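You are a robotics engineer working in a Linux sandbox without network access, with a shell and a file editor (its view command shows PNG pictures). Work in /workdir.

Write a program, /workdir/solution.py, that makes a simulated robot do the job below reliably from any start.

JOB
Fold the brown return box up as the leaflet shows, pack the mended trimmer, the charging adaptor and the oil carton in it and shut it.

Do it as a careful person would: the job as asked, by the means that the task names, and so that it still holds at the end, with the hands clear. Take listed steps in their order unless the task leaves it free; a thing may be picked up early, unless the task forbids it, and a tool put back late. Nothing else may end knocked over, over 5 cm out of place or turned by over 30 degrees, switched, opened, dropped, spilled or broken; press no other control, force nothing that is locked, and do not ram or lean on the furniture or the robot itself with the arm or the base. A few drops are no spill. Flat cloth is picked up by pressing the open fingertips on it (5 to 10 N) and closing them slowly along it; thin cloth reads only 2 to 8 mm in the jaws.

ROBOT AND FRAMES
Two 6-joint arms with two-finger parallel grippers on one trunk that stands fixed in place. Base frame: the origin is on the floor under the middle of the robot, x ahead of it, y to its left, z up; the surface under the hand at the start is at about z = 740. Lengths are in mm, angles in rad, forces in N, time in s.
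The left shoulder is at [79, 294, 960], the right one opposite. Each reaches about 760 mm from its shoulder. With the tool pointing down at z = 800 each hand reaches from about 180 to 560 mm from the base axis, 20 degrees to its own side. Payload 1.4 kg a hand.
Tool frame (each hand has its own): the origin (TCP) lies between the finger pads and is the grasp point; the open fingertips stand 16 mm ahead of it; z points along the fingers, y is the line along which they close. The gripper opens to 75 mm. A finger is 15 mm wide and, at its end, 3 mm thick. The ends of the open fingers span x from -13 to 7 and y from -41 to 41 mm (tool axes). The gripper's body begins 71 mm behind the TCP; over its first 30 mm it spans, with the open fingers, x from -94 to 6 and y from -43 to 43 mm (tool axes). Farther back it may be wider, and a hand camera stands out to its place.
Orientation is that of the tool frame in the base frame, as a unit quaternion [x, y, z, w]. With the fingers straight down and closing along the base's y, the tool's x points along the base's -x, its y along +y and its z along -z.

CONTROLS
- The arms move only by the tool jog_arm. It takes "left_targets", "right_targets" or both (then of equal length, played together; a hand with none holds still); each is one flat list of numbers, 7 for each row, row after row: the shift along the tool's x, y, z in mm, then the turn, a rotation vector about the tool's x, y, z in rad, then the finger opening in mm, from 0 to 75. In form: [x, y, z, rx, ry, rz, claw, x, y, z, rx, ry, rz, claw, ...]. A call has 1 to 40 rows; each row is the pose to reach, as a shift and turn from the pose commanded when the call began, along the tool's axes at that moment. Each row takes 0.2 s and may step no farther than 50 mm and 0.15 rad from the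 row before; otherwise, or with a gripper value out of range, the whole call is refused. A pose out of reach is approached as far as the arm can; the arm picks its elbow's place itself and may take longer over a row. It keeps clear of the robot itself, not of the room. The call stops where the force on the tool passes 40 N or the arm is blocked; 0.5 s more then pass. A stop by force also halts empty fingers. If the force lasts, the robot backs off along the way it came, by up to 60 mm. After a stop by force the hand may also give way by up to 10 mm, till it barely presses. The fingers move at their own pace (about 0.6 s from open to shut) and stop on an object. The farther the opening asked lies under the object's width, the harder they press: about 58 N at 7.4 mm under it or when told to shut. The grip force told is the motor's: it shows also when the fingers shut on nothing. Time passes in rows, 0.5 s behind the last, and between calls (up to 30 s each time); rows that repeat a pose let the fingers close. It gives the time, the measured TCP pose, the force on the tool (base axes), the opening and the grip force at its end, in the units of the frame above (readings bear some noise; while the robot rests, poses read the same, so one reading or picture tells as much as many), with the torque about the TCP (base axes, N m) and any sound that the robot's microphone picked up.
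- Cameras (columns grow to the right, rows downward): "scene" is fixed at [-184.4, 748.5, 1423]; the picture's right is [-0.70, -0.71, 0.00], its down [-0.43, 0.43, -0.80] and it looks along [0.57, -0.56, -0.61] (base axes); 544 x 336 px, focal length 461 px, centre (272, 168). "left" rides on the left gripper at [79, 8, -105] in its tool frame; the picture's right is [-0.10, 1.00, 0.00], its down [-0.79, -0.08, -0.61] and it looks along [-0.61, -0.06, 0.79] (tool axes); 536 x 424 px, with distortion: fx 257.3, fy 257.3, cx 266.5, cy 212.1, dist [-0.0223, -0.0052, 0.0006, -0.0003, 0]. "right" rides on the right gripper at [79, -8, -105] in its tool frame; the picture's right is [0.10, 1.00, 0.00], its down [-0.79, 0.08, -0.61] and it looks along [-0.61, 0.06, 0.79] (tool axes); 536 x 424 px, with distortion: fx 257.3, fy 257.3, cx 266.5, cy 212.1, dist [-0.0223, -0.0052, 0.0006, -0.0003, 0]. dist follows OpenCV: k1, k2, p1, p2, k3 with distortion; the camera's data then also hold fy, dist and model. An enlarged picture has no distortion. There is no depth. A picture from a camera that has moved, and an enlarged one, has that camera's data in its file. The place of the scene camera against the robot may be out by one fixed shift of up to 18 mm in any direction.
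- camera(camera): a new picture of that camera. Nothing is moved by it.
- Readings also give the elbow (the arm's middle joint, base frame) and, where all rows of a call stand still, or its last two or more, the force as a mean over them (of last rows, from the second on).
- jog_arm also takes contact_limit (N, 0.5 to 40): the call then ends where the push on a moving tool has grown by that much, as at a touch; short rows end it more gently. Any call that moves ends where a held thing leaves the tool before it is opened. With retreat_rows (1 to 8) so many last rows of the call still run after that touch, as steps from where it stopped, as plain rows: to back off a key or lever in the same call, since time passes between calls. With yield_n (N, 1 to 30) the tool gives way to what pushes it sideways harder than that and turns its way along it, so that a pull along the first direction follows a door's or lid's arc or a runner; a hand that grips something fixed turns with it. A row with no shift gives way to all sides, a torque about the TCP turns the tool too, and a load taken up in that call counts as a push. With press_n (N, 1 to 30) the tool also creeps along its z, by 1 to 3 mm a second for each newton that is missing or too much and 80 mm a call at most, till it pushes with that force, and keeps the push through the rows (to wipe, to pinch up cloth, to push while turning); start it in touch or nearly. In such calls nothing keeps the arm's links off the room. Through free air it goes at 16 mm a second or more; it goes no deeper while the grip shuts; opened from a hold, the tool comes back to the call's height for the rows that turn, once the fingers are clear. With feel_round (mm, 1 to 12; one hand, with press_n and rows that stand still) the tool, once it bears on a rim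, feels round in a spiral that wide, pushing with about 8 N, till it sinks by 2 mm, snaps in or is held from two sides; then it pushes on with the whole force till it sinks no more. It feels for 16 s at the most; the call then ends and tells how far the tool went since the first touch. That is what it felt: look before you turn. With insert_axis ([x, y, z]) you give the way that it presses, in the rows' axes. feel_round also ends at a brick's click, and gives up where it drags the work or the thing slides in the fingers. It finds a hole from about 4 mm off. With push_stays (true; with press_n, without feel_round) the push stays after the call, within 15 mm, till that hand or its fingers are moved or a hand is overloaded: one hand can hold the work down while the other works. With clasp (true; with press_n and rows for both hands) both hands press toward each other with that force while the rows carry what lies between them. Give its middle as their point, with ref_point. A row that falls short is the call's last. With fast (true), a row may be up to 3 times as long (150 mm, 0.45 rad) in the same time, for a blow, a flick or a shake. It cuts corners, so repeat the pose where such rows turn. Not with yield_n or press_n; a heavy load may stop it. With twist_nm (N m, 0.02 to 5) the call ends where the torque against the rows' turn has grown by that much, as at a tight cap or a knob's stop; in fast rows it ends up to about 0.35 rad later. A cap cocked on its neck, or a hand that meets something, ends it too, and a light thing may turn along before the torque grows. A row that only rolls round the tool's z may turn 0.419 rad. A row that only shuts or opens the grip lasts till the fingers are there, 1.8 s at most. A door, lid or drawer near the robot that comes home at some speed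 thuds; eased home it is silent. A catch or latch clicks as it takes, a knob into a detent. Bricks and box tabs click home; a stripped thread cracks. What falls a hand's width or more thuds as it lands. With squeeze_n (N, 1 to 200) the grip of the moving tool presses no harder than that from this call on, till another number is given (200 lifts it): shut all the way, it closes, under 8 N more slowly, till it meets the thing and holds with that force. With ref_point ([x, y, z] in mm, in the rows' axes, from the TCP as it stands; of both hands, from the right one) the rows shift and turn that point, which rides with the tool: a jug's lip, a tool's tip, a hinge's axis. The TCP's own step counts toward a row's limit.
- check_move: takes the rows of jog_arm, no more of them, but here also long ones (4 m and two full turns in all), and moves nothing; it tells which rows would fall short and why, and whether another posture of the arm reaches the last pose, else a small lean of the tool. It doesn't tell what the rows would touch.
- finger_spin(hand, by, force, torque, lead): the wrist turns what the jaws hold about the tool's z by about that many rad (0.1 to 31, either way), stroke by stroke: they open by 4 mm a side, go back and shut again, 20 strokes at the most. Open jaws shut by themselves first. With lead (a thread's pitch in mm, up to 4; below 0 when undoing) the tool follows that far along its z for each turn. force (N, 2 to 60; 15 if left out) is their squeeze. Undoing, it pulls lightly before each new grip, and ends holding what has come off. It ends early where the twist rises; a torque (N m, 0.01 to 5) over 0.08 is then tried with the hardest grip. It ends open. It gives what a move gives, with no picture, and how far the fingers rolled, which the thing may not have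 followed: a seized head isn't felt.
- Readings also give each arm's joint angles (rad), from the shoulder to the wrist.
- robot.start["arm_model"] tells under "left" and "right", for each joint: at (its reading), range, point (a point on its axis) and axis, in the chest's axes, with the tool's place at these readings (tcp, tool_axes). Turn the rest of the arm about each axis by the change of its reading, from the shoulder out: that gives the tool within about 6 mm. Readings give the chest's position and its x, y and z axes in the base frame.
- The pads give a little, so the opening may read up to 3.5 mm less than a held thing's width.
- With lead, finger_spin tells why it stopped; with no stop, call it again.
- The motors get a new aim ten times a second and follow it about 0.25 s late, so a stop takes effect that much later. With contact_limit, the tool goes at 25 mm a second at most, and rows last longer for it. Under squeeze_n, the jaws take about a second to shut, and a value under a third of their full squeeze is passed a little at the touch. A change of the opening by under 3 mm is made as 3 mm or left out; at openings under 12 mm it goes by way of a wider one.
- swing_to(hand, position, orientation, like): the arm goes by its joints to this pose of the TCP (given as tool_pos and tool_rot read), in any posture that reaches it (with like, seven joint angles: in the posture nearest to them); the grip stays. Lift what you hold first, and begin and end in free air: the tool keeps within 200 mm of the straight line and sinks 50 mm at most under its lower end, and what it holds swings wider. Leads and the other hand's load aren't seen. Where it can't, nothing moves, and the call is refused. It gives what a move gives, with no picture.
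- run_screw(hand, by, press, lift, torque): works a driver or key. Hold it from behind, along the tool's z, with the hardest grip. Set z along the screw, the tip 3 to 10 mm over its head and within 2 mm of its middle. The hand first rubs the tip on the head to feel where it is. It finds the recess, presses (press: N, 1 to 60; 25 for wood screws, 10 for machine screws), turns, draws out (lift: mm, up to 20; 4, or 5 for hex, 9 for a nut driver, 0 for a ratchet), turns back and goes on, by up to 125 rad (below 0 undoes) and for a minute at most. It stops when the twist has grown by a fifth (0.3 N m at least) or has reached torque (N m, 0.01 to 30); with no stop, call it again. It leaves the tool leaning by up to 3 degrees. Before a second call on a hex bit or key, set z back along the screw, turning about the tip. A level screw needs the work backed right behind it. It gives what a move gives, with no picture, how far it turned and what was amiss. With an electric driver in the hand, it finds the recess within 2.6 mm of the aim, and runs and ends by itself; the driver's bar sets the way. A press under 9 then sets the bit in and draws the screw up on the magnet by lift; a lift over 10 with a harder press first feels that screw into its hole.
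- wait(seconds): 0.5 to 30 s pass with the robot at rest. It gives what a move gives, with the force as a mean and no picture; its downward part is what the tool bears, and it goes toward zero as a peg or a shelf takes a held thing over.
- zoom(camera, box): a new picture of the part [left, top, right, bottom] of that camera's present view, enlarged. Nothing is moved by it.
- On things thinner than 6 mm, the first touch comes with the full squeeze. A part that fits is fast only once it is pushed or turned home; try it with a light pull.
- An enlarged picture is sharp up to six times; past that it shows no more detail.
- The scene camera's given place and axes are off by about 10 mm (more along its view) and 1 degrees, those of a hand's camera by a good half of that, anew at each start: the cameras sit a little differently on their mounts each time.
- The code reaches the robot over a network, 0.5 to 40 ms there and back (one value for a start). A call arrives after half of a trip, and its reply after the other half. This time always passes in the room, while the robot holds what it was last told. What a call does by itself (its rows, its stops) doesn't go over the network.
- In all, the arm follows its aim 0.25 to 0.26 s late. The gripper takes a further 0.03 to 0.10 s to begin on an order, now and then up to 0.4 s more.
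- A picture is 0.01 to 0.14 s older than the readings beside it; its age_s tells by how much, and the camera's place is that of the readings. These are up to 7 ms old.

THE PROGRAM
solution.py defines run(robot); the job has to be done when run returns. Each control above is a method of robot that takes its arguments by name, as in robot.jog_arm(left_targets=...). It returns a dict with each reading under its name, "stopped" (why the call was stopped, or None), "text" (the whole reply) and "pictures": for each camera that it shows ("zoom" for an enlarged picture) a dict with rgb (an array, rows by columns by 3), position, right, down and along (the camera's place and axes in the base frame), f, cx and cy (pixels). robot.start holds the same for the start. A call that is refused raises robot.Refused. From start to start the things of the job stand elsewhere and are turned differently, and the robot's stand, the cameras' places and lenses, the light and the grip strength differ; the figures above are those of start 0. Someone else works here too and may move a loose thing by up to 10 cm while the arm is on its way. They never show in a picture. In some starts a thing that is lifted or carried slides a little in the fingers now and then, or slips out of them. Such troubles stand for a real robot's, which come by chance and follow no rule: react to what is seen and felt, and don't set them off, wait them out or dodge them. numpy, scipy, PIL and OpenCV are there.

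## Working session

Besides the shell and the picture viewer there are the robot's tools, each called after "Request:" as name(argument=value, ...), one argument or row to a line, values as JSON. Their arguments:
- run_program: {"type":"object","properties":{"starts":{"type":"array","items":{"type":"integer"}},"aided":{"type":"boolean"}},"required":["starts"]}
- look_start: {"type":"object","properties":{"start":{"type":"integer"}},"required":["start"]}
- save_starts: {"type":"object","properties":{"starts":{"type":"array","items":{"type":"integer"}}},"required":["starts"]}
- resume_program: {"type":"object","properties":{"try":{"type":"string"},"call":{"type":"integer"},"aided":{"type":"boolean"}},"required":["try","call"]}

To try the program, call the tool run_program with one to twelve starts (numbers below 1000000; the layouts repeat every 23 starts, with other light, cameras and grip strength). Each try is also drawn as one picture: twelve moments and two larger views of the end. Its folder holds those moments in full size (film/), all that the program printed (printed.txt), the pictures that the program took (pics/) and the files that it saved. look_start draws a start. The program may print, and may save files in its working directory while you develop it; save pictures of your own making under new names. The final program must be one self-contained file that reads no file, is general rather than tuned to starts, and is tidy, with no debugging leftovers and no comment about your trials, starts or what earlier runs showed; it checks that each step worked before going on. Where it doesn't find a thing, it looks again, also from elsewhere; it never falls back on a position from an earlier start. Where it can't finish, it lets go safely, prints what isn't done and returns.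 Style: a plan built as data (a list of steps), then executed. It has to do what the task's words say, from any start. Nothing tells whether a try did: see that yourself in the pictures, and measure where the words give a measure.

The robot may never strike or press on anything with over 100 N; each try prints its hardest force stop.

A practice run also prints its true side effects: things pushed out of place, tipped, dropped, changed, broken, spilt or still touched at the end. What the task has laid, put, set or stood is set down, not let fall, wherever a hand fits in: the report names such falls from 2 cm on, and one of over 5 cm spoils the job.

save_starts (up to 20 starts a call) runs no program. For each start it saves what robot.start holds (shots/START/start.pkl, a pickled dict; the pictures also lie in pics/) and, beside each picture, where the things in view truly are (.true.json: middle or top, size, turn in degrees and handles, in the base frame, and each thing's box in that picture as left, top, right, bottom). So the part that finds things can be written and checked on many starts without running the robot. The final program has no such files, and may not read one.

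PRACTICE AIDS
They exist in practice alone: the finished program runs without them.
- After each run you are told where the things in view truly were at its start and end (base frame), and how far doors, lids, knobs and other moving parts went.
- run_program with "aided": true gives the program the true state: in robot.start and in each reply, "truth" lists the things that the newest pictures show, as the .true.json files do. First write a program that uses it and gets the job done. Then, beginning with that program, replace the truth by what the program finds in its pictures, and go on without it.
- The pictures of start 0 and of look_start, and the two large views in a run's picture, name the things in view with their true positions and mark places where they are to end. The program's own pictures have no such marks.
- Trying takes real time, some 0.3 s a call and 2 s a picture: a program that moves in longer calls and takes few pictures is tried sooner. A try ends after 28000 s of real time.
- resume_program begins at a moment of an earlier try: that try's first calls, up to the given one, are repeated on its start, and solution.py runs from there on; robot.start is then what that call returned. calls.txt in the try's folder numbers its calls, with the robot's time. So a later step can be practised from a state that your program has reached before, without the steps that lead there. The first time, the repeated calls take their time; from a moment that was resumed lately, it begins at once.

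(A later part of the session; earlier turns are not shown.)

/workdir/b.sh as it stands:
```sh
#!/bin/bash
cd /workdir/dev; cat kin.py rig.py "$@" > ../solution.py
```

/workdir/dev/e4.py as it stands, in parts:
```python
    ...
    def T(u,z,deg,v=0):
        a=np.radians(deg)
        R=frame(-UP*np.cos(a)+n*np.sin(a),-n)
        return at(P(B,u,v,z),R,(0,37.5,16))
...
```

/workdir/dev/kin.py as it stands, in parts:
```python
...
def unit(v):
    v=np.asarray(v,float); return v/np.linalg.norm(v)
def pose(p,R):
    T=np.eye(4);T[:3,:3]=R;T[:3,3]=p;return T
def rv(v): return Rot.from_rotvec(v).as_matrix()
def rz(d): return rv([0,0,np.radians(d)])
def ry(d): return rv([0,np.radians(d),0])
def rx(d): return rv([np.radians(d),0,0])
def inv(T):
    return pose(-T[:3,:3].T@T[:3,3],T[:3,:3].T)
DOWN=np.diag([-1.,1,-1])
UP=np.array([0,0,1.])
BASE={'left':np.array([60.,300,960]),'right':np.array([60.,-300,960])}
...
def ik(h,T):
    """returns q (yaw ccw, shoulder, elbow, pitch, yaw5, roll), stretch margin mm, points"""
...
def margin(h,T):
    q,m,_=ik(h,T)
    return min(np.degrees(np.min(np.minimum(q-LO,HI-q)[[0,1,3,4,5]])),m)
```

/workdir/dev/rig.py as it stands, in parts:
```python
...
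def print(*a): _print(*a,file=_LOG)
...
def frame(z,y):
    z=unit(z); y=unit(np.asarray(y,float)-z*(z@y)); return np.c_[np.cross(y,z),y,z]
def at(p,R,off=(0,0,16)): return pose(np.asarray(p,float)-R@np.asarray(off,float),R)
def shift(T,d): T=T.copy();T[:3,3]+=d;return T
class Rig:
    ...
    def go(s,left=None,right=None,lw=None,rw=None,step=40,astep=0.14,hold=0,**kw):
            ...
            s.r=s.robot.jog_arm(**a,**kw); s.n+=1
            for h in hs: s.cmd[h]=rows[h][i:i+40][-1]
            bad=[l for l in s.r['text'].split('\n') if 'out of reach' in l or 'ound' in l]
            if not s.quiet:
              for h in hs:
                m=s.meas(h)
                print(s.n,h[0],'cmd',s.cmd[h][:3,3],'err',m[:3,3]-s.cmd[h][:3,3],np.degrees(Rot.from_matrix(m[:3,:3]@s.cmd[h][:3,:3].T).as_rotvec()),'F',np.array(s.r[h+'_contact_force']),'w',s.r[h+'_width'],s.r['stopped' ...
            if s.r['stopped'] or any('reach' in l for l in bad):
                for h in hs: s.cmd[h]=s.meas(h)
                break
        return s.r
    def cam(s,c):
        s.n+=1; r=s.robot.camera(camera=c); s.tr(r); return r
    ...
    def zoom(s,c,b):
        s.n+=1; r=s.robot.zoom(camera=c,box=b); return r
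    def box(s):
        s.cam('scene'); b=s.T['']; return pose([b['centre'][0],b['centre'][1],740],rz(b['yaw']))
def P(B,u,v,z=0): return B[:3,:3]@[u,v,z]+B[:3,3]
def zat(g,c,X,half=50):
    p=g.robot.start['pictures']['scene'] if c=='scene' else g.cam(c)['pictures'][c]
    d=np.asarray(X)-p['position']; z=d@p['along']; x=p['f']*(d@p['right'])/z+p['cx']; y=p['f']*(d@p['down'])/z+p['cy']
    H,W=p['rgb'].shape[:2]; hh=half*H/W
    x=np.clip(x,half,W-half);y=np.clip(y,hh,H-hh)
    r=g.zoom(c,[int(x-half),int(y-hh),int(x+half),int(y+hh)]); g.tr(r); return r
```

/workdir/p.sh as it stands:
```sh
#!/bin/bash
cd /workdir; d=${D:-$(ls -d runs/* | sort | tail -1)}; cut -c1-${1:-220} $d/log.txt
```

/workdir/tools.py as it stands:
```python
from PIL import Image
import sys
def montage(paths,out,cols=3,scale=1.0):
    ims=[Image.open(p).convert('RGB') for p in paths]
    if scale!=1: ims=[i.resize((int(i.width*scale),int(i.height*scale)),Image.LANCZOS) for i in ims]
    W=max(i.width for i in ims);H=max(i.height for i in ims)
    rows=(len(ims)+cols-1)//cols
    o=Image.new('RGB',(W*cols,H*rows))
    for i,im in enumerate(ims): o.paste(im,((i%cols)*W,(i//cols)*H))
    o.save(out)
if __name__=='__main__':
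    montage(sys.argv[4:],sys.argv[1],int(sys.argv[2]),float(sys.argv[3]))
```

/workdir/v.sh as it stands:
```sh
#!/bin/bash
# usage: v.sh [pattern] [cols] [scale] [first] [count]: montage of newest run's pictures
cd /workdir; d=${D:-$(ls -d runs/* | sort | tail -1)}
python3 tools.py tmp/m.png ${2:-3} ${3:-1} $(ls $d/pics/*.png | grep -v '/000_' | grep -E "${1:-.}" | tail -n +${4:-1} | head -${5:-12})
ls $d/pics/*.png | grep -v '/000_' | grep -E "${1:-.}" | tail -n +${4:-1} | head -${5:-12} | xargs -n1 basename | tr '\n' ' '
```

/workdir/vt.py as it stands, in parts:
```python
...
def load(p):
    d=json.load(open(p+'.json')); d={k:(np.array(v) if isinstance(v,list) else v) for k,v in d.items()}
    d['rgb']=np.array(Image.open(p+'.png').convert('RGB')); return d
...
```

```bash
cd /workdir; ./p.sh 160; ./v.sh right 5 0.6 1 15
```

```text
1   box ([450.0, 99.0, 741.0], 2.0, 0) {}
2 l cmd [531.1 103.4 795.5] err [0.7 0.2 1. ] [-0.  -0.3  0.3] F [-1.4  0.2  0.8] w 0.0 
2 r cmd [ 300. -150.  900.] err [ 0.2 -0.6  1.4] [ 0.  -0.  -0.5] F [-4.1 -2.4 -0.6] w 75.0 
3 l cmd [531.1 103.4 720.5] err [ 1.5 -0.9 38.7] [-0.  -0.5  0.3] F [-4.7  1.2 12.5] w 0.0 
[ 59.2  68.4  49.3  62.3  90.  -32.8]
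4 r cmd [322.6  94.6 796. ] err [ -7.8 -89.   40. ] [  0.3   0.  -15.8] F [-3.6 -4.5  0.8] w 75.0  right hand out of reach, approached as far as the arm can: ro
5 r cmd [322.6  94.6 753. ] err [ -7.4 -89.1  83.2] [  0.3  -0.2 -15.8] F [-0.8 -1.2  0.4] w 75.0  right hand out of reach, approached as far as the arm can: ro
6 r cmd [349.6  95.5 754. ] err [-34.1 -90.7  80.8] [  0.1  -0.1 -15.8] F [-3.6 -5.  -0.1] w 75.0  right hand out of reach, approached as far as the arm can: ro
7   box ([451.0, 98.0, 741.0], 2.0, 0) {}
8 r cmd [350.6  95.5 764.9] err [-35.5 -89.8  70.1] [  0.1  -0.1 -15.6] F [-1.4 -1.6 -0.1] w 75.0  right hand out of reach, approached as far as the arm can: ro
9   box ([451.0, 98.0, 741.0], 2.0, 0) {}
10 r cmd [352.2  95.6 773.4] err [-37.1 -89.9  61.6] [  0.1  -0.1 -15.6] F [-0.9 -0.6  0.4] w 75.0  right hand out of reach, approached as far as the arm can: r
11   box ([451.0, 98.0, 741.0], 2.0, 0) {}
12 r cmd [354.9  95.7 781.5] err [-39.8 -90.   53.5] [  0.1  -0.1 -15.6] F [-0.6 -1.   0.5] w 75.0  right hand out of reach, approached as far as the arm can: r
13   box ([451.0, 98.0, 741.0], 2.0, 0) {}
14 r cmd [317.6  94.4 786. ] err [ -2.5 -88.6  49. ] [  0.1  -0.1 -15.6] F [-1.6 -0.7  1.3] w 75.0  right hand out of reach, approached as far as the arm can: r
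15   box ([451.0, 98.0, 741.0], 2.0, 0) {}
[ 65.8  56.2  73.3  41.4  72.1 -27.7]
16 r cmd [314.8  94.3 807.9] err [  0.3 -88.5  27.1] [  2.1  19.9 -15.5] F [-0.9 -0.9  0.5] w 75.0  right hand out of reach, approached as far as the arm can: r
17 r cmd [314.8  94.3 764.9] err [  0.3 -88.5  70.1] [  2.1  19.9 -15.5] F [-0.6 -1.4  0.1] w 75.0  right hand out of reach, approached as far as the arm can: r
18 r cmd [341.8  95.2 765.9] err [-26.7 -89.4  69.1] [  2.1  19.9 -15.5] F [-1.4 -1.4 -0.1] w 75.0  right hand out of reach, approached as far as the arm can: r
19   box ([451.0, 98.0, 741.0], 2.0, 0) {}
20 r cmd [342.9  95.3 776.7] err [-27.8 -89.5  58.3] [  2.1  19.9 -15.5] F [-0.4 -0.5 -0.3] w 75.0  right hand out of reach, approached as far as the arm can: r
21   box ([451.0, 98.0, 741.0], 2.0, 0) {}
22 r cmd [344.5  95.3 785.3] err [-29.4 -89.5  49.7] [  2.1  19.9 -15.5] F [-0.5 -1.9  0.1] w 75.0  right hand out of reach, approached as far as the arm can: r
23   box ([451.0, 98.0, 741.0], 2.0, 0) {}
24 r cmd [347.2  95.4 793.4] err [-32.1 -89.5  41.6] [  2.1  19.9 -15.5] F [-1.2 -1.1  0.4] w 75.0  right hand out of reach, approached as far as the arm can: r
25   box ([451.0, 98.0, 741.0], 2.0, 0) {}
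26 r cmd [309.9  94.1 797.9] err [  5.3 -88.2  37.1] [  2.1  19.9 -15.5] F [-0.5 -1.7  0.3] w 75.0  right hand out of reach, approached as far as the arm can: r
27   box ([451.0, 98.0, 741.0], 2.0, 0) {}
[ 72.7  52.4  86.7  25.4  52.6 -24.6]
28 r cmd [303.5  93.9 816.4] err [ 11.7 -88.   18.6] [  4.3  39.8 -14.9] F [-1.3 -1.   1.2] w 75.0  right hand out of reach, approached as far as the arm can: r
29 r cmd [303.5  93.9 773.4] err [ 11.7 -88.   61.6] [  4.3  39.8 -14.9] F [-0.4 -1.1  0.3] w 75.0  right hand out of reach, approached as far as the arm can: r
30 r cmd [330.5  94.8 774.4] err [-15.3 -88.9  60.6] [  4.3  39.8 -14.9] F [-0.8 -0.4  0.2] w 75.0  right hand out of reach, approached as far as the arm can: r
31   box ([451.0, 98.0, 741.0], 2.0, 0) {}
32 r cmd [331.6  94.9 785.2] err [-16.4 -89.   49.8] [  4.2  39.9 -14.9] F [-0.7 -1.8  0. ] w 75.0  right hand out of reach, approached as far as the arm can: r
33   box ([451.0, 98.0, 741.0], 2.0, 0) {}
34 r cmd [333.2  94.9 793.8] err [-18.  -88.9  41.2] [  4.2  39.9 -14.9] F [-0.6 -1.7 -0.2] w 75.0  right hand out of reach, approached as far as the arm can: r
35   box ([451.0, 98.0, 741.0], 2.0, 0) {}
36 r cmd [335.8  95.  801.9] err [-20.6 -89.   33.1] [  4.2  39.9 -14.9] F [-0.7 -0.8  0.1] w 75.0  right hand out of reach, approached as far as the arm can: r
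37   box ([451.0, 98.0, 741.0], 2.0, 0) {}
38 r cmd [298.5  93.7 806.4] err [ 16.7 -87.7  28.6] [  4.2  39.9 -14.9] F [-0.7 -1.  -0.2] w 75.0  right hand out of reach, approached as far as the arm can: r
39   box ([451.0, 98.0, 741.0], 2.0, 0) {}
008_right.png 010_right.png 012_right.png 014_right.png 016_right.png 021_right.png 023_right.png 025_right.png 027_right.png 029_right.png 034_right.png 036_right.png 038_right.png 040_right.png 042_right.png 
```

View /workdir/tmp/m.png

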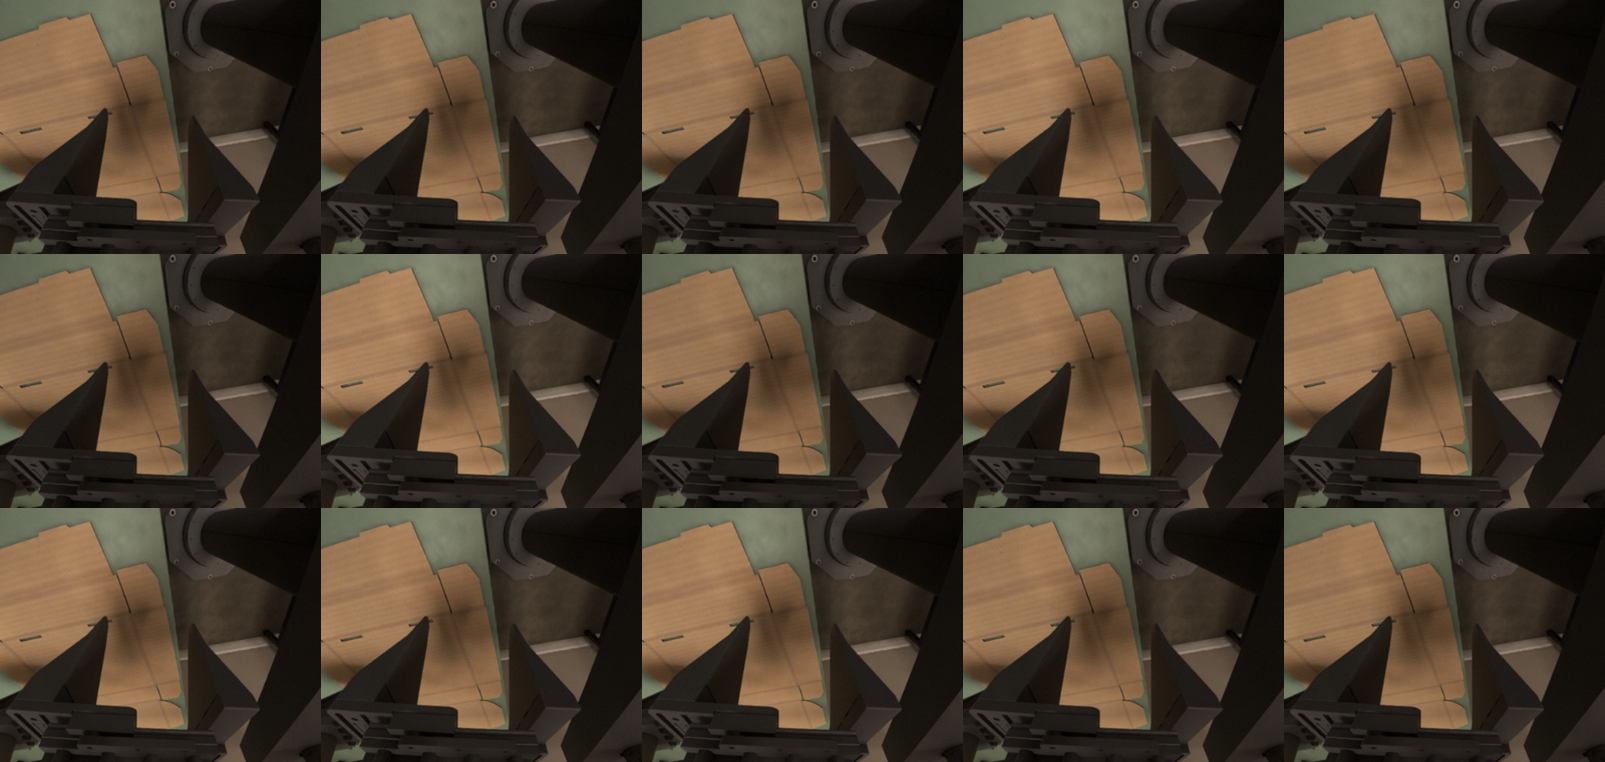

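```bash
cd /workdir; grep -m1 'out of reach' runs/009_start1/log.txt; cat > dev/e5.py <<'E'
import pickle
def run(robot):
    g=Rig(robot)
    rng=np.random.default_rng(1)
    H={'left':pose([330,330,900],DOWN),'right':pose([330,-330,900],DOWN)}
    g.go(**H)
    def row(h,T):
        d=inv(g.cmd[h])@T
        return [float(x) for x in np.r_[d[:3,3],Rot.from_matrix(d[:3,:3]).as_rotvec()]]
    def rr(h,tilt=45):
        a=rng.uniform(0,2*np.pi); t=np.radians(rng.uniform(0,tilt))
        return rv([np.cos(a)*t,np.sin(a)*t,0])@rz((35 if h=='right' else -35)+rng.uniform(-115,115))@DOWN
    def okpath(h,A,Bp):
        d=inv(A)@Bp; r=Rot.from_matrix(d[:3,:3]).as_rotvec()
        return all(margin(h,A@pose(d[:3,3]*s,rv(r*s)))>2 for s in np.linspace(0,1,9))
    out=[]
    while len(out)<1300:
        kind='arms' if len(out)%4 else 'self'
        h,o=('left','right') if rng.random()<.5 else ('right','left')
        sg=1 if h=='left' else -1
        wh,wo=[float(rng.choice([0,75])) for _ in range(2)]
        if kind=='arms':
            To=pose([rng.uniform(250,520),sg*rng.uniform(-100,120),rng.uniform(755,900)],rr(o))
            R=rr(h); p1=To[:3,3]+[rng.uniform(-170,170),sg*rng.uniform(-60,40),rng.uniform(-60,80)]
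            T0=pose([p1[0],sg*430,p1[2]],R); T1=pose(p1,R)
        else:
            To=H[o]; R=rr(h,60); y=sg*rng.uniform(-100,400); z=rng.uniform(745,880)
            T0=pose([380,y,z],R); T1=pose([rng.uniform(120,220),y,z],R)
        if not(okpath(o,H[o],To) and okpath(h,H[h],T0) and okpath(h,T0,T1)): continue
        a={h+'_targets':row(h,T0)+[wh]+row(h,T0)+[wh]+row(h,T1)+[wh],o+'_targets':row(o,H[o])+[wo]+row(o,To)+[wo]+row(o,To)+[wo]}
        try: t=robot.check_move(**a)['text']
        except robot.Refused as e: t='REF '+str(e)
        out.append((kind,h,To,T0,T1,wh,wo,t))
    pickle.dump(out,open('cm.pkl','wb'))
E
./b.sh e5.py; sed -i "s/for h in hs: s.cmd\[h\]=s.meas(h)/for h in hs: s.cmd[h]=s.meas(h)\n                if bad and any('reach' in l for l in bad): raise RuntimeError(str(bad))/" dev/rig.py
```

```text
4 r cmd [322.6  94.6 796. ] err [ -7.8 -89.   40. ] [  0.3   0.  -15.8] F [-3.6 -4.5  0.8] w 75.0  right hand out of reach, approached as far as the arm can: row 5 (row 5: the arm would meet the other arm; short by 24.0 mm and 0.07 rad)
```

Request:
run_program(
  starts=[1],
)

```text
start 1: the program ran to its end; ended at 29 s after 1301 calls; force stops 0; side effects: none; picture: runs/010_start1/film.png
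truly, at the start (base frame, mm): brown return box middle [450.0, 99.0, 741.0], turned 2.0 degrees; mended trimmer middle [507.0, -148.0, 752.0], turned 16.0 degrees; brown return box inside top [450.0, 100.0, 743.0], turned 2.0 degrees; charging adaptor middle [376.0, -335.0, 752.0], turned 177.0 degrees; oil carton middle [569.0, -307.0, 752.0], turned -99.0 degrees; brown return box left front ear middle [327.0, -18.0, 741.0], turned to -0.0 degrees (shut 90.0, open 0.0); brown return box left side middle [323.0, 94.0, 741.0], turned to 0.0 degrees (shut 90.0, open 0.0); brown return box left back ear middle [320.0, 206.0, 741.0], turned to 0.0 degrees (shut 90.0, open 0.0); brown return box front wall middle [454.0, -14.0, 741.0], turned to -0.0 degrees (shut 90.0, open 0.0); brown return box wall top middle [455.0, -43.0, 741.0], turned to -0.0 degrees (shut 90.0, open 0.0); brown return box inner wall middle [456.0, -71.0, 741.0], turned to -0.0 degrees (shut 90.0, open 0.0); brown return box back wall middle [447.0, 211.0, 741.0], turned to -0.0 degrees (shut 90.0, open 0.0); brown return box left lid wing middle [326.0, 317.0, 741.0], turned to 0.0 degrees (shut 90.0, open 0.0); brown return box right front ear middle [581.0, -9.0, 741.0], turned to -0.0 degrees (shut 90.0, open 0.0); brown return box right side middle [578.0, 103.0, 741.0], turned to 0.0 degrees (shut 90.0, open 0.0); brown return box lid middle [443.0, 318.0, 741.0], turned to 0.0 degrees (shut 90.0, open 0.0)
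truly, at the end (base frame, mm): brown return box middle [450.0, 99.0, 741.0], turned 2.0 degrees; mended trimmer middle [507.0, -148.0, 752.0], turned 16.0 degrees; brown return box inside top [450.0, 100.0, 743.0], turned 2.0 degrees; charging adaptor middle [376.0, -335.0, 752.0], turned 177.0 degrees; oil carton middle [569.0, -307.0, 752.0], turned -99.0 degrees; brown return box left lid wing middle [326.0, 317.0, 741.0], turned to 0.0 degrees (shut 90.0, open 0.0); brown return box lid middle [443.0, 318.0, 741.0], turned to 0.0 degrees (shut 90.0, open 0.0); brown return box left back ear middle [320.0, 206.0, 741.0], turned to 0.0 degrees (shut 90.0, open 0.0); brown return box lid flap middle [439.0, 420.0, 741.0], turned to 0.0 degrees (shut 90.0, open 0.0); brown return box back wall middle [447.0, 211.0, 741.0], turned to -0.0 degrees (shut 90.0, open 0.0); brown return box right lid wing middle [559.0, 325.0, 741.0], turned to 0.0 degrees (shut 90.0, open 0.0); brown return box left side middle [323.0, 94.0, 741.0], turned to 0.0 degrees (shut 90.0, open 0.0); brown return box right back ear middle [573.0, 215.0, 741.0], turned to 0.0 degrees (shut 90.0, open 0.0); brown return box inner wall middle [456.0, -71.0, 741.0], turned to -0.0 degrees (shut 90.0, open 0.0); brown return box left front ear middle [327.0, -18.0, 741.0], turned to -0.0 degrees (shut 90.0, open 0.0); brown return box wall top middle [455.0, -43.0, 741.0], turned to -0.0 degrees (shut 90.0, open 0.0)
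truly, parts that move: brown return box left front ear turns from 90 (shut) to 0 (open) degrees: -0 at the start, -0 to -0 on the way, -0 at the end; brown return box left side turns from 90 (shut) to 0 (open) degrees: 0 at the start, 0 to 0 on the way, 0 at the end; brown return box left back ear turns from 90 (shut) to 0 (open) degrees: 0 at the start, 0 to 0 on the way, 0 at the end; brown return box front wall turns from 90 (shut) to 0 (open) degrees: -0 at the start, -0 to -0 on the way, -0 at the end; brown return box wall top turns from 90 (shut) to 0 (open) degrees: -0 at the start, -0 to -0 on the way, -0 at the end; brown return box inner wall turns from 90 (shut) to 0 (open) degrees: -0 at the start, -0 to -0 on the way, -0 at the end; brown return box back wall turns from 90 (shut) to 0 (open) degrees: -0 at the start, -0 to -0 on the way, -0 at the end; brown return box left lid wing turns from 90 (shut) to 0 (open) degrees: 0 at the start, 0 to 0 on the way, 0 at the end
```

```bash
cd /workdir; python3 - <<'E'
import pickle,re,collections,glob
o=pickle.load(open(sorted(glob.glob('runs/*/cm.pkl'))[-1],'rb'))
c=collections.Counter((x[0],re.sub(r'[-\d.]+(?= mm| rad|,|\])','N',x[-1])[:130]) for x in o)
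for k,v in c.most_common(22): print(v,k)
E
```

```text
351 ('arms', 'left hand would fall short: row 3 (row 3: the arm would meet the other arm; short by N mm and N rad; another posture of the arm re')
346 ('arms', 'right hand would fall short: row 3 (row 3: the arm would meet the other arm; short by N mm and N rad; another posture of the arm r')
133 ('self', "left hand would fall short: row 3 (row 3: the arm would meet the robot's body; short by N mm and N rad; no clear posture reaches t")
131 ('self', "right hand would fall short: row 3 (row 3: the arm would meet the robot's body; short by N mm and N rad; no clear posture reaches ")
121 ('arms', 'every row is in reach')
58 ('self', 'every row is in reach')
41 ('arms', "right hand would fall short: row N, N, 3 (row 1: the arm would meet the robot's body; short by N mm and N rad; no clear posture re")
37 ('arms', "left hand would fall short: row N, N, 3 (row 1: the arm would meet the robot's body; short by N mm and N rad; no clear posture rea")
20 ('arms', "left hand would fall short: row 3 (row 3: the arm would meet the robot's body; short by N mm and N rad; another posture of the arm")
18 ('arms', "right hand would fall short: row 3 (row 3: the arm would meet the robot's body; short by N mm and N rad; another posture of the ar")
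15 ('arms', "left hand would fall short: row N, 3 (row 2: the arm would meet the robot's body; short by N mm and N rad; no clear posture reache")
12 ('arms', "left hand would fall short: row 3 (row 3: the arm would meet the robot's body; short by N mm and N rad; no clear posture reaches t")
9 ('arms', "right hand would fall short: row 3 (row 3: the arm would meet the robot's body; short by N mm and N rad; no clear posture reaches ")
4 ('arms', "right hand would fall short: row N, 3 (row 2: the arm would meet the robot's body; short by N mm and N rad; no clear posture reach")
2 ('self', 'right hand would fall short: row 3 (row 3: joint 3 at its end (1 is at the shoulder); short by N mm and N rad; no clear posture re')
1 ('arms', "left hand would fall short: row N, 3 (row 1: the arm would meet the robot's body; short by N mm and N rad; no clear posture reache")
1 ('self', 'left hand would fall short: row 3 (row 3: joint 3 at its end (1 is at the shoulder); short by N mm and N rad; no clear posture rea')
```

```bash
cd /workdir; cat > dev/fitcol.py <<'E'
import pickle,re,glob,sys
sys.path.insert(0,'/workdir/dev')
from kin import *
from scipy.optimize import least_squares
np.set_printoptions(precision=1,suppress=True,linewidth=200)
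o=pickle.load(open(sorted(glob.glob('/workdir/runs/*/cm.pkl'))[0],'rb'))
def frames(h,T,w):
    q,m,p=ik(h,T); n=np.array([-np.sin(q[0]),np.cos(q[0]),0])
    l4=unit(p['W']-p['P']); F4=pose(p['W'],np.c_[-p['ax5'],n,l4])
    f=unit(p['P']-p['E']); F3=pose(p['P'],np.c_[np.cross(n,f),n,f])
    S=BASE[h]+20*np.array([n[1],-n[0],0]); u=unit(p['E']-S); F2=pose(p['E'],np.c_[np.cross(n,u),n,u])
    Tm=T.copy()
    if h=='right': Tm[:3,1]*=-1
    Fa=Tm.copy();Fa[:3,3]+=Tm[:3,1]*w/2; Fb=Tm.copy();Fb[:3,1]*=-1;Fb[:3,3]+=Fb[:3,1]*w/2
    Ts=Tm.copy();Ts[:3,1]*=-1
    return np.array([Tm,Ts,Fa,Fb,F4,F3,F2])
A=[];S=[]
for kind,h,To,T0,T1,wh,wo,t in o:
    m=re.match(h+r' hand would fall short: row 3 \(row 3: the arm would meet (the other arm|the robot.s body); short by ([\d.]+) mm and ([\d.]+) rad',t)
    if not m or t.count('hand would')>1: continue
    d=float(m[2]); T=T1.copy(); T[:3,3]+=unit(T0[:3,3]-T1[:3,3])*d
    oh='left' if h=='right' else 'right'
    if 'other' in m[1]: A.append((frames(h,T,wh),frames(oh,To,wo)))
    else: S.append((frames(h,T,wh),h,T))
print(len(A),len(S))
FA=np.array([a for a,b in A]);FB=np.array([b for a,b in A])
# capsules: frames, p0, p1, r
C=[((2,3),[0,2,8],[-15,12,-55],12),((2,3),[-5,15,-65],[-70,15,-65],12),((0,1),[-80,30,-85],[-10,30,-85],18),((0,),[-44,0,-100],[-44,0,-180],32),((0,),[79,8,-105],[-20,0,-125],18),
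((4,),[20,0,0],[70,0,0],32),((4,),[0,0,-40],[50,0,-40],25),((5,),[0,-20,0],[0,20,0],35),((5,),[0,0,0],[0,0,-240],35),((6,),[0,0,0],[0,0,-264],40)]
x0=np.array([c[1]+c[2]+[c[3]] for c in C],float)
idx=[(i,f) for i,c in enumerate(C) for f in c[0]]
def caps(F,x):
    P0=np.stack([F[:,f,:3,:3]@x[i,:3]+F[:,f,:3,3] for i,f in idx],1);P1=np.stack([F[:,f,:3,:3]@x[i,3:6]+F[:,f,:3,3] for i,f in idx],1)
    return P0,P1,np.array([x[i,6] for i,f in idx])
def segd(p,q,r,s):
    d1=q-p;d2=s-r;w=p-r;a=(d1*d1).sum(-1)+1e-9;e=(d2*d2).sum(-1)+1e-9;f=(d2*w).sum(-1);c=(d1*w).sum(-1);b=(d1*d2).sum(-1)
    t=np.clip((b*f-c*e)/(a*e-b*b+1e-6),0,1);u=np.clip((b*t+f)/e,0,1);t=np.clip((b*u-c)/a,0,1)
    return np.linalg.norm(w+d1*t[...,None]-d2*u[...,None],axis=-1)
def dist(x):
    a0,a1,r=caps(FA,x);b0,b1,_=caps(FB,x)
    return segd(a0[:,:,None],a1[:,:,None],b0[:,None],b1[:,None])-r[:,None]-r[None]
def res(v):
    x=v.reshape(x0.shape); return np.r_[dist(x).min((1,2)),(x-x0).ravel()*0.15]
print(np.percentile(res(x0.ravel())[:len(A)],[5,25,50,75,95]))
r=least_squares(res,x0.ravel(),loss='soft_l1',f_scale=3,max_nfev=60)
x=r.x.reshape(x0.shape); print(np.percentile(r.fun[:len(A)],[1,5,25,50,75,95,99]))
D=dist(x).reshape(len(A),-1).argmin(1); k=len(idx)
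cnt=np.bincount([idx[j][0] for j in np.r_[D//k,D%k]],minlength=len(C))
for c,xx,n in zip(C,x,cnt): print(c[0],xx,n)
pickle.dump((x,idx,S),open('/workdir/tmp/col.pkl','wb'))
E
python3 dev/fitcol.py
```

```text
689 322
[-27.   -9.8  -1.2   5.7  15.7]
[-7.9 -5.6 -2.3 -0.1  2.2  8.1 20.3]
(2, 3) [ 40.2  57.9  66.8 -17.4   4.1 -50.7   1.6] 49
(2, 3) [  -0.2   26.6  -65.8 -101.6   22.2  -57.3    2.1] 105
(0, 1) [-97.4  60.  -73.9 -12.7  51.3 -81.6   2.3] 125
(0,) [ -41.8   -6.2 -144.3  -36.     2.6 -175.4   22. ] 33
(0,) [  98.2   -2.3 -127.9  -19.9    2.4 -127.4    4.1] 129
(4,) [-6.1  0.9 -6.3 75.3  0.3  4.3 29.1] 509
(4,) [-19.   -8.  -42.   71.4   0.4 -24.8  29.9] 252
(5,) [-6.6 -0.2  8.6  2.4  1.5 10.7 47.2] 153
(5,) [ -22.2   -0.3    1.3  -38.6   10.8 -238.3   29.8] 20
(6,) [  12.1    0.    -0.3    7.1   -5.2 -264.1   40.2] 3
```

```bash
cd /workdir; cat >> dev/fitcol.py <<'E'
# second pass: fingers fixed, tighter prior
x0=np.array([[0,2,12,-8,10,-50,4],[-5,20,-66,-85,20,-66,8],[-88,40,-85,-5,40,-85,8],[-44,0,-100,-44,0,-175,28],[85,8,-112,-20,0,-125,12],[0,0,0,72,0,0,30],[-15,0,-42,65,0,-28,29],[0,-10,5,0,10,5,42],[-15,0,0,-30,0,-240,30],[0,0,0,0,0,-264,40]],float)
wt=np.ones(x0.shape)*0.4; wt[0]=5
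def res(v):
    x=v.reshape(x0.shape); return np.r_[dist(x).min((1,2)),((x-x0)*wt).ravel()]
r=least_squares(res,x0.ravel(),loss='soft_l1',f_scale=5,max_nfev=60)
x=r.x.reshape(x0.shape); print(np.percentile(r.fun[:len(A)],[1,5,25,50,75,95,99])); print(x)
FS=np.array([s[0] for s in S]); a0,a1,rr=caps(FS,x)
pts=np.stack([a0+(a1-a0)*t for t in np.linspace(0,1,8)],2)
keep=[j for j,(i,f) in enumerate(idx) if i<8]
def dself(v):
    dx=pts[...,0]-v[0]; dz=np.maximum(pts[...,2]-v[2],v[1]-pts[...,2]); dy=np.abs(pts[...,1])-v[3]
    d=np.sqrt(np.maximum(dx,0)**2+np.maximum(dz,0)**2+np.maximum(dy,0)**2)+np.minimum(np.maximum(np.maximum(dx,dz),dy),0)
    d1=(d.min(2)-rr)[:,keep].min(1)
    d2=np.sqrt((pts[...,0]-60)**2+(np.abs(pts[...,1])-300)**2+np.maximum(pts[...,2]-v[5],0)**2+np.maximum(893-pts[...,2],0)**2)-v[4]
    return np.minimum(d1,(d2.min(2)-rr)[:,keep].min(1))
r=least_squares(dself,[150,850,893,400,50,960],loss='soft_l1',f_scale=4); print(r.x,np.percentile(r.fun,[1,5,25,50,75,95,99]))
E
python3 dev/fitcol.py | tail -12
```

```text
[-8.4 -5.6 -2.4 -0.2  2.2  7.9 16. ]
[[   0.     2.    12.    -8.     9.8  -49.9    1.7]
 [  -2.1   27.9  -54.9  -99.    19.3  -52.3    2.4]
 [ -97.8   59.3  -74.     5.3   62.3  -73.8    2.7]
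 [ -46.2   -0.6 -151.8  -42.9    6.2 -186.3   29.6]
 [  98.8   -1.4 -129.3  -19.7   -0.8 -118.5    3.6]
 [  -4.1    0.5  -14.3   74.2    0.3    4.2   29.8]
 [ -17.7   -7.1  -39.3   69.9    0.2  -25.    30.6]
 [  -4.1   -4.3    9.4   -1.8    5.7   10.2   44.3]
 [ -25.5    1.1   -1.4  -35.1    6.7 -239.7   31.3]
 [   5.3   -1.    -0.1    0.3   -0.  -264.    47.2]]
[163.2 779.8 887.7 434.1  60.9 979.5] [-25.2 -13.7  -3.9  -0.3   4.7  17.9  28.7]
```

```bash
cd /workdir; cat >> dev/kin.py <<'E'
CAPS=[((2,3),[0,2,12,-8,10,-50,3]),((2,3),[-2,28,-55,-99,19,-52,3]),((0,1),[-98,59,-74,5,62,-74,3]),((0,),[-46,0,-100,-43,0,-186,30]),((0,),[99,0,-129,-20,0,-118,4]),
((4,),[-4,0,-14,74,0,4,30]),((4,),[-18,-7,-39,70,0,-25,31]),((5,),[-4,-4,9,-2,6,10,44]),((5,),[-25,0,0,-35,7,-240,31]),((6,),[5,0,0,0,0,-264,47])]
def capsules(h,T,w):
    q,m,p=ik(h,T); n=np.array([-np.sin(q[0]),np.cos(q[0]),0])
    l4=unit(p['W']-p['P']); F4=pose(p['W'],np.c_[-p['ax5'],n,l4])
    f=unit(p['P']-p['E']); F3=pose(p['P'],np.c_[np.cross(n,f),n,f])
    S=BASE[h]+20*np.array([n[1],-n[0],0]); u=unit(p['E']-S); F2=pose(p['E'],np.c_[np.cross(n,u),n,u])
    Ts=T.copy();Ts[:3,1]*=-1
    Fa=T.copy();Fa[:3,3]+=T[:3,1]*w/2; Fb=Ts.copy();Fb[:3,3]+=Ts[:3,1]*w/2
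    F=[T,Ts,Fa,Fb,F4,F3,F2]
    return np.array([np.r_[F[f][:3,:3]@c[:3]+F[f][:3,3],F[f][:3,:3]@c[3:6]+F[f][:3,3],c[6]] for fs,c in CAPS for f in fs])
def segd(p,q,r,s):
    d1=q-p;d2=s-r;w=p-r;a=(d1*d1).sum(-1)+1e-9;e=(d2*d2).sum(-1)+1e-9;f=(d2*w).sum(-1);c=(d1*w).sum(-1);b=(d1*d2).sum(-1)
    t=np.clip((b*f-c*e)/(a*e-b*b+1e-6),0,1);u=np.clip((b*t+f)/e,0,1);t=np.clip((b*u-c)/a,0,1)
    return np.linalg.norm(w+d1*t[...,None]-d2*u[...,None],axis=-1)
def gap(Tl,wl,Tr,wr):
    a=capsules('left',Tl,wl)[:,None];b=capsules('right',Tr,wr)[None]
    return (segd(a[...,:3],a[...,3:6],b[...,:3],b[...,3:6])-a[...,6]-b[...,6]).min()
def bodygap(h,T,w):
    c=capsules(h,T,w)[:-2]; t=np.linspace(0,1,6)[:,None,None]; p=c[:,:3]*(1-t)+c[:,3:6]*t
    d=np.stack([p[...,0]-163,np.maximum(p[...,2]-888,780-p[...,2]),np.abs(p[...,1])-434],-1)
    d=np.linalg.norm(np.maximum(d,0),axis=-1)+np.minimum(d.max(-1),0)
    d2=np.sqrt((p[...,0]-60)**2+(np.abs(p[...,1])-300)**2+np.maximum(p[...,2]-980,0)**2)-61
    return (np.minimum(d,d2)-c[:,6]).min()
E
cat > dev/e4.py <<'E'
def run(robot):
    g=Rig(robot)
    B=g.box()
    n=B[:3,0]
    def T(u,z,deg,v=0):
        a=np.radians(deg)
        R=rx(20)@frame(-UP*np.cos(a)+n*np.sin(a),-n)
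        return at(P(B,u,v,z),R,(0,37.5,16))
    Rh=rx(-30)@rz(-20)@ry(-15)@DOWN
    L=at(P(B,85,0,0),Rh)
    for deg in (0,20,40): print(gap(L,0,T(-140,0,deg),75),margin('left',L),margin('right',T(-160,0,deg)),bodygap('right',T(-165,0,deg),75))
    g.go(left=shift(L,[0,0,40]),lw=0,right=pose([300,-150,900],rz(50)@DOWN))
    g.go(left=shift(L,[0,0,-35]),step=10)
    for deg in (0,20,40):
        g.go(right=T(-165,40,deg))
        g.go(right=T(-165,-3,deg),step=10,hold=1)
        g.go(right=T(-138,-2,deg),step=5,hold=1)
        g.cam('right')
        for th in (10,20,30):
            t=np.radians(th)
            g.go(right=T(-101.5-36*np.cos(t),51*np.sin(t),deg),step=3)
            g.cam('right')
        g.go(right=T(-170,30,deg))
        g.cam('right')
E
./b.sh e4.py
```

```text
(no output)
```

Request:
run_program(
  starts=[1],
  aided=true,
)

```text
start 1: the program ran to its end; ended at 33 s after 39 calls; force stops 0; side effects: return box is still touched; picture: runs/011_start1/film.png
truly, at the start (base frame, mm): brown return box middle [450.0, 99.0, 741.0], turned 2.0 degrees; mended trimmer middle [507.0, -148.0, 752.0], turned 16.0 degrees; brown return box inside top [450.0, 100.0, 743.0], turned 2.0 degrees; charging adaptor middle [376.0, -335.0, 752.0], turned 177.0 degrees; oil carton middle [569.0, -307.0, 752.0], turned -99.0 degrees; brown return box left front ear middle [327.0, -18.0, 741.0], turned to -0.0 degrees (shut 90.0, open 0.0); brown return box left side middle [323.0, 94.0, 741.0], turned to 0.0 degrees (shut 90.0, open 0.0); brown return box left back ear middle [320.0, 206.0, 741.0], turned to 0.0 degrees (shut 90.0, open 0.0); brown return box front wall middle [454.0, -14.0, 741.0], turned to -0.0 degrees (shut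 90.0, open 0.0); brown return box wall top middle [455.0, -43.0, 741.0], turned to -0.0 degrees (shut 90.0, open 0.0); brown return box inner wall middle [456.0, -71.0, 741.0], turned to -0.0 degrees (shut 90.0, open 0.0); brown return box back wall middle [447.0, 211.0, 741.0], turned to -0.0 degrees (shut 90.0, open 0.0); brown return box left lid wing middle [326.0, 317.0, 741.0], turned to 0.0 degrees (shut 90.0, open 0.0); brown return box right front ear middle [581.0, -9.0, 741.0], turned to -0.0 degrees (shut 90.0, open 0.0); brown return box right side middle [578.0, 103.0, 741.0], turned to 0.0 degrees (shut 90.0, open 0.0); brown return box lid middle [443.0, 318.0, 741.0], turned to 0.0 degrees (shut 90.0, open 0.0)
truly, at the end (base frame, mm): brown return box middle [464.0, 90.0, 741.0], turned 2.0 degrees; mended trimmer middle [507.0, -148.0, 752.0], turned 16.0 degrees; brown return box inside top [464.0, 91.0, 743.0], turned 2.0 degrees; charging adaptor middle [376.0, -335.0, 752.0], turned 177.0 degrees; oil carton middle [569.0, -307.0, 752.0], turned -99.0 degrees; brown return box right side middle [591.0, 94.0, 742.0], turned to 0.1 degrees (shut 90.0, open 0.0); brown return box left side middle [337.0, 85.0, 742.0], turned to -0.0 degrees (shut 90.0, open 0.0); brown return box left front ear middle [341.0, -28.0, 742.0], turned to 0.0 degrees (shut 90.0, open 0.0); brown return box right back ear middle [587.0, 206.0, 742.0], turned to 0.1 degrees (shut 90.0, open 0.0); brown return box back wall middle [460.0, 202.0, 741.0], turned to 0.0 degrees (shut 90.0, open 0.0); brown return box right front ear middle [595.0, -18.0, 742.0], turned to -0.0 degrees (shut 90.0, open 0.0); brown return box left back ear middle [333.0, 197.0, 742.0],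 turned to 0.1 degrees (shut 90.0, open 0.0); brown return box front wall middle [468.0, -23.0, 742.0], turned to 0.0 degrees (shut 90.0, open 0.0); brown return box wall top middle [469.0, -52.0, 742.0], turned to -0.0 degrees (shut 90.0, open 0.0); brown return box inner wall middle [470.0, -80.0, 742.0], turned to -0.0 degrees (shut 90.0, open 0.0); brown return box right lid wing middle [573.0, 316.0, 742.0], turned to 0.0 degrees (shut 90.0, open 0.0)
truly, parts that move: brown return box left front ear turns from 90 (shut) to 0 (open) degrees: -0 at the start, -0 to -0 on the way, 0 at the end; brown return box left side turns from 90 (shut) to 0 (open) degrees: 0 at the start, 0 to 0.1 on the way, -0 at the end; brown return box left back ear turns from 90 (shut) to 0 (open) degrees: 0 at the start, 0 to 0.1 on the way, 0.1 at the end; brown return box front wall turns from 90 (shut) to 0 (open) degrees: -0 at the start, -0 to -0 on the way, 0 at the end; brown return box wall top turns from 90 (shut) to 0 (open) degrees: -0 at the start, -0 to -0 on the way, -0 at the end; brown return box inner wall turns from 90 (shut) to 0 (open) degrees: -0 at the start, -0 to -0 on the way, -0 at the end; brown return box back wall turns from 90 (shut) to 0 (open) degrees: -0 at the start, -0 to -0 on the way, 0 at the end; brown return box left lid wing turns from 90 (shut) to 0 (open) degrees: 0 at the start, 0 to 0 on the way, 0 at the end
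```

```bash
cd /workdir; ./p.sh 130; ./v.sh right 5 0.6 1 15
```

```text
1   box ([450.0, 99.0, 741.0], 2.0, 0) {}
32.65669534825946 58.34195204716203 59.75422495406181 91.04777139190952
67.81687495892793 58.34195204716203 76.20895782777735 64.7262174276496
91.7401513777599 58.34195204716203 57.797133313052484 7.379843362588694
2 l cmd [531.1 110.9 792.7] err [-0.1  0.7  1. ] [-0.  -0.1  0.3] F [-3.   0.3  1. ] w 0.0 
2 r cmd [ 300. -150.  900.] err [0.7 1.4 1.3] [ 0.2 -0.4 -0.3] F [3.4 1.8 1. ] w 75.0 
3 l cmd [531.1 110.9 717.7] err [11.8 -6.5 41.6] [-4.1 -2.1 -0.5] F [-8.6  4.6 14. ] w 0.0 
4 r cmd [322.6  89.  795.5] err [-1.2 -1.8  0.8] [-0.  -0.2 -0.4] F [-3.7 -4.5  1.5] w 75.0 
5 r cmd [322.6  89.  752.5] err [ 1.6  0.6 16.3] [ 0.4 -0.6 -0.3] F [-0.7 -1.   6. ] w 74.8 
6 r cmd [349.6  89.9 753.5] err [-18.7  -1.8  16. ] [-0.7  3.2 -0.2] F [-5.3 -3.5  5.2] w 74.7 
7   box ([460.0, 91.0, 741.0], 2.0, 0) {}
8 r cmd [350.6  90.  764.3] err [-1.2  1.9 10.1] [ 0.9  0.1 -0.1] F [-2.6 -3.3  1.4] w 75.0 
9   box ([460.0, 91.0, 741.0], 2.0, 0) {}
10 r cmd [352.2  90.  772.9] err [-0.6  2.9  4. ] [ 0.8 -0.1  0. ] F [-1.2 -1.4  1.4] w 75.0 
11   box ([460.0, 91.0, 741.0], 2.0, 0) {}
12 r cmd [354.9  90.1 781. ] err [-2.9 -0.2 -1.9] [0.2 0.3 0. ] F [-0.7 -1.2 -0.7] w 75.0 
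13   box ([460.0, 91.0, 741.0], 2.0, 0) {}
14 r cmd [317.6  88.8 785.5] err [ 0.6 -1.3 -4.7] [-0.2  0.3 -0.1] F [ 3.4  4.3 -1.2] w 75.0 
15   box ([460.0, 91.0, 741.0], 2.0, 0) {}
16 r cmd [314.8  84.7 806.5] err [ 0.7 -1.  -2.8] [-0.6  0.1 -0. ] F [1.5 3.1 0.4] w 75.0 
17 r cmd [314.8  84.7 763.5] err [ 1.7  0.9 16. ] [ 0.1 -0.2 -0.1] F [-2.1 -2.4  9.6] w 74.8 
18 r cmd [341.8  85.6 764.5] err [-19.8  -1.1  11.3] [-0.8  3.4  1.2] F [-7.6 -4.8 10.6] w 75.0 
19   box ([460.0, 91.0, 741.0], 2.0, 0) {}
20 r cmd [342.9  85.7 775.4] err [-7.6 -1.7  4.5] [-0.2  1.6  0.2] F [-2.1 -2.3  2. ] w 75.0 
21   box ([461.0, 91.0, 741.0], 2.0, 0) {}
22 r cmd [344.5  85.7 784. ] err [-8.6 -1.3 -3. ] [-0.2  1.6  0.3] F [-1.7 -1.8  0.9] w 75.0 
23   box ([461.0, 90.0, 741.0], 2.0, 0) {}
24 r cmd [347.2  85.8 792. ] err [-4.1 -0.2 -5.5] [-0.1  0.7  0.2] F [-0.5 -0.2  0. ] w 75.0 
25   box ([461.0, 90.0, 741.0], 2.0, 0) {}
26 r cmd [309.9  84.5 796.5] err [-0.1  0.2 -2.8] [-0.4  0.1  0. ] F [ 2.6  4.8 -1.3] w 75.0 
27   box ([461.0, 90.0, 741.0], 2.0, 0) {}
28 r cmd [303.5  81.4 814.4] err [ 0.2 -1.5 -3.5] [-0.5  0.2  0.1] F [ 1.9  3.4 -1.2] w 75.0 
29 r cmd [303.5  81.4 771.4] err [ 1.3  0.4 21.6] [-0.2 -1.3 -0. ] F [-4.8 -5.2 11.6] w 74.7 
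30 r cmd [330.5  82.4 772.4] err [-20.5   0.4  19.1] [-2.7  0.9  2.7] F [-13.8  -7.6  17.3] w 75.0 
31   box ([461.0, 90.0, 741.0], 2.0, 0) {}
32 r cmd [331.6  82.4 783.2] err [-20.8   0.6   8.4] [-2.5  1.8  2.8] F [-10.   -4.1  12.3] w 75.0 
33   box ([461.0, 90.0, 741.0], 2.0, 0) {}
34 r cmd [333.2  82.4 791.8] err [-7.5 -1.1  3.7] [-0.8  1.4  1. ] F [-1.3 -2.1  2.7] w 75.0 
35   box ([464.0, 90.0, 741.0], 2.0, 0) {}
36 r cmd [335.8  82.5 799.9] err [-6.6 -1.2 -2.7] [-0.5  1.1  0.7] F [-0.2 -2.4  1.1] w 75.0 
37   box ([464.0, 90.0, 741.0], 2.0, 0) {}
38 r cmd [298.5  81.2 804.4] err [-0.  -0.6 -4.7] [-0.5  0.4  0.2] F [ 2.5  3.8 -1.8] w 75.0 
39   box ([464.0, 90.0, 741.0], 2.0, 0) {}
008_right.png 010_right.png 013_right.png 015_right.png 017_right.png 022_right.png 024_right.png 026_right.png 028_right.png 030_right.png 035_right.png 037_right.png 040_right.png 042_right.png 044_right.png 
```

View /workdir/tmp/m.png

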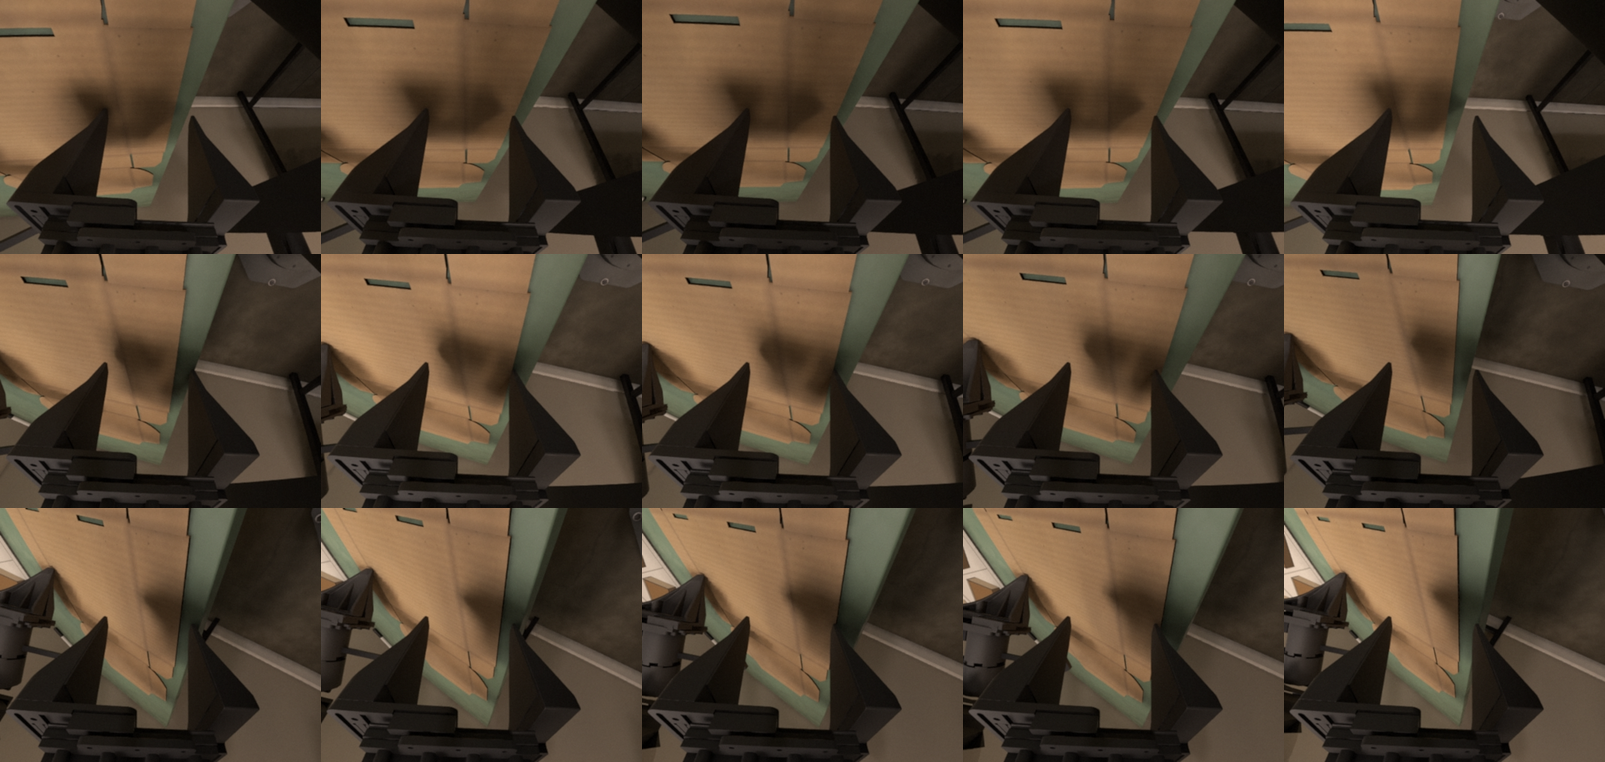

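```bash
cd /workdir; cat > dev/e6.py <<'E'
def run(robot):
    g=Rig(robot)
    g.go(left=pose([400,160,830],rz(-20)@DOWN),right=pose([330,-60,830],rz(20)@DOWN))
    for h in ('left','right'):
        for w in (75,40,0):
            g.go(**{h[0]+'w':w},hold=3)
            g.cam(h)
            if w==75:
                g.zoom(h,[150,150,250,230]);g.zoom(h,[290,150,390,230])
            g.zoom(h,[166,150,366,308])
    # views of the right gripper from the scene camera
    g.go(left=pose([330,330,900],DOWN))
    for yaw in (-50,-5,40,85,130):
        g.go(right=pose([330,-150,830],rz(yaw)@DOWN),rw=75,hold=2)
        zat(g,'scene',[330,-150,880],110); zat(g,'scene',[330,-150,830],45)
E
./b.sh e6.py
```

```text
(no output)
```

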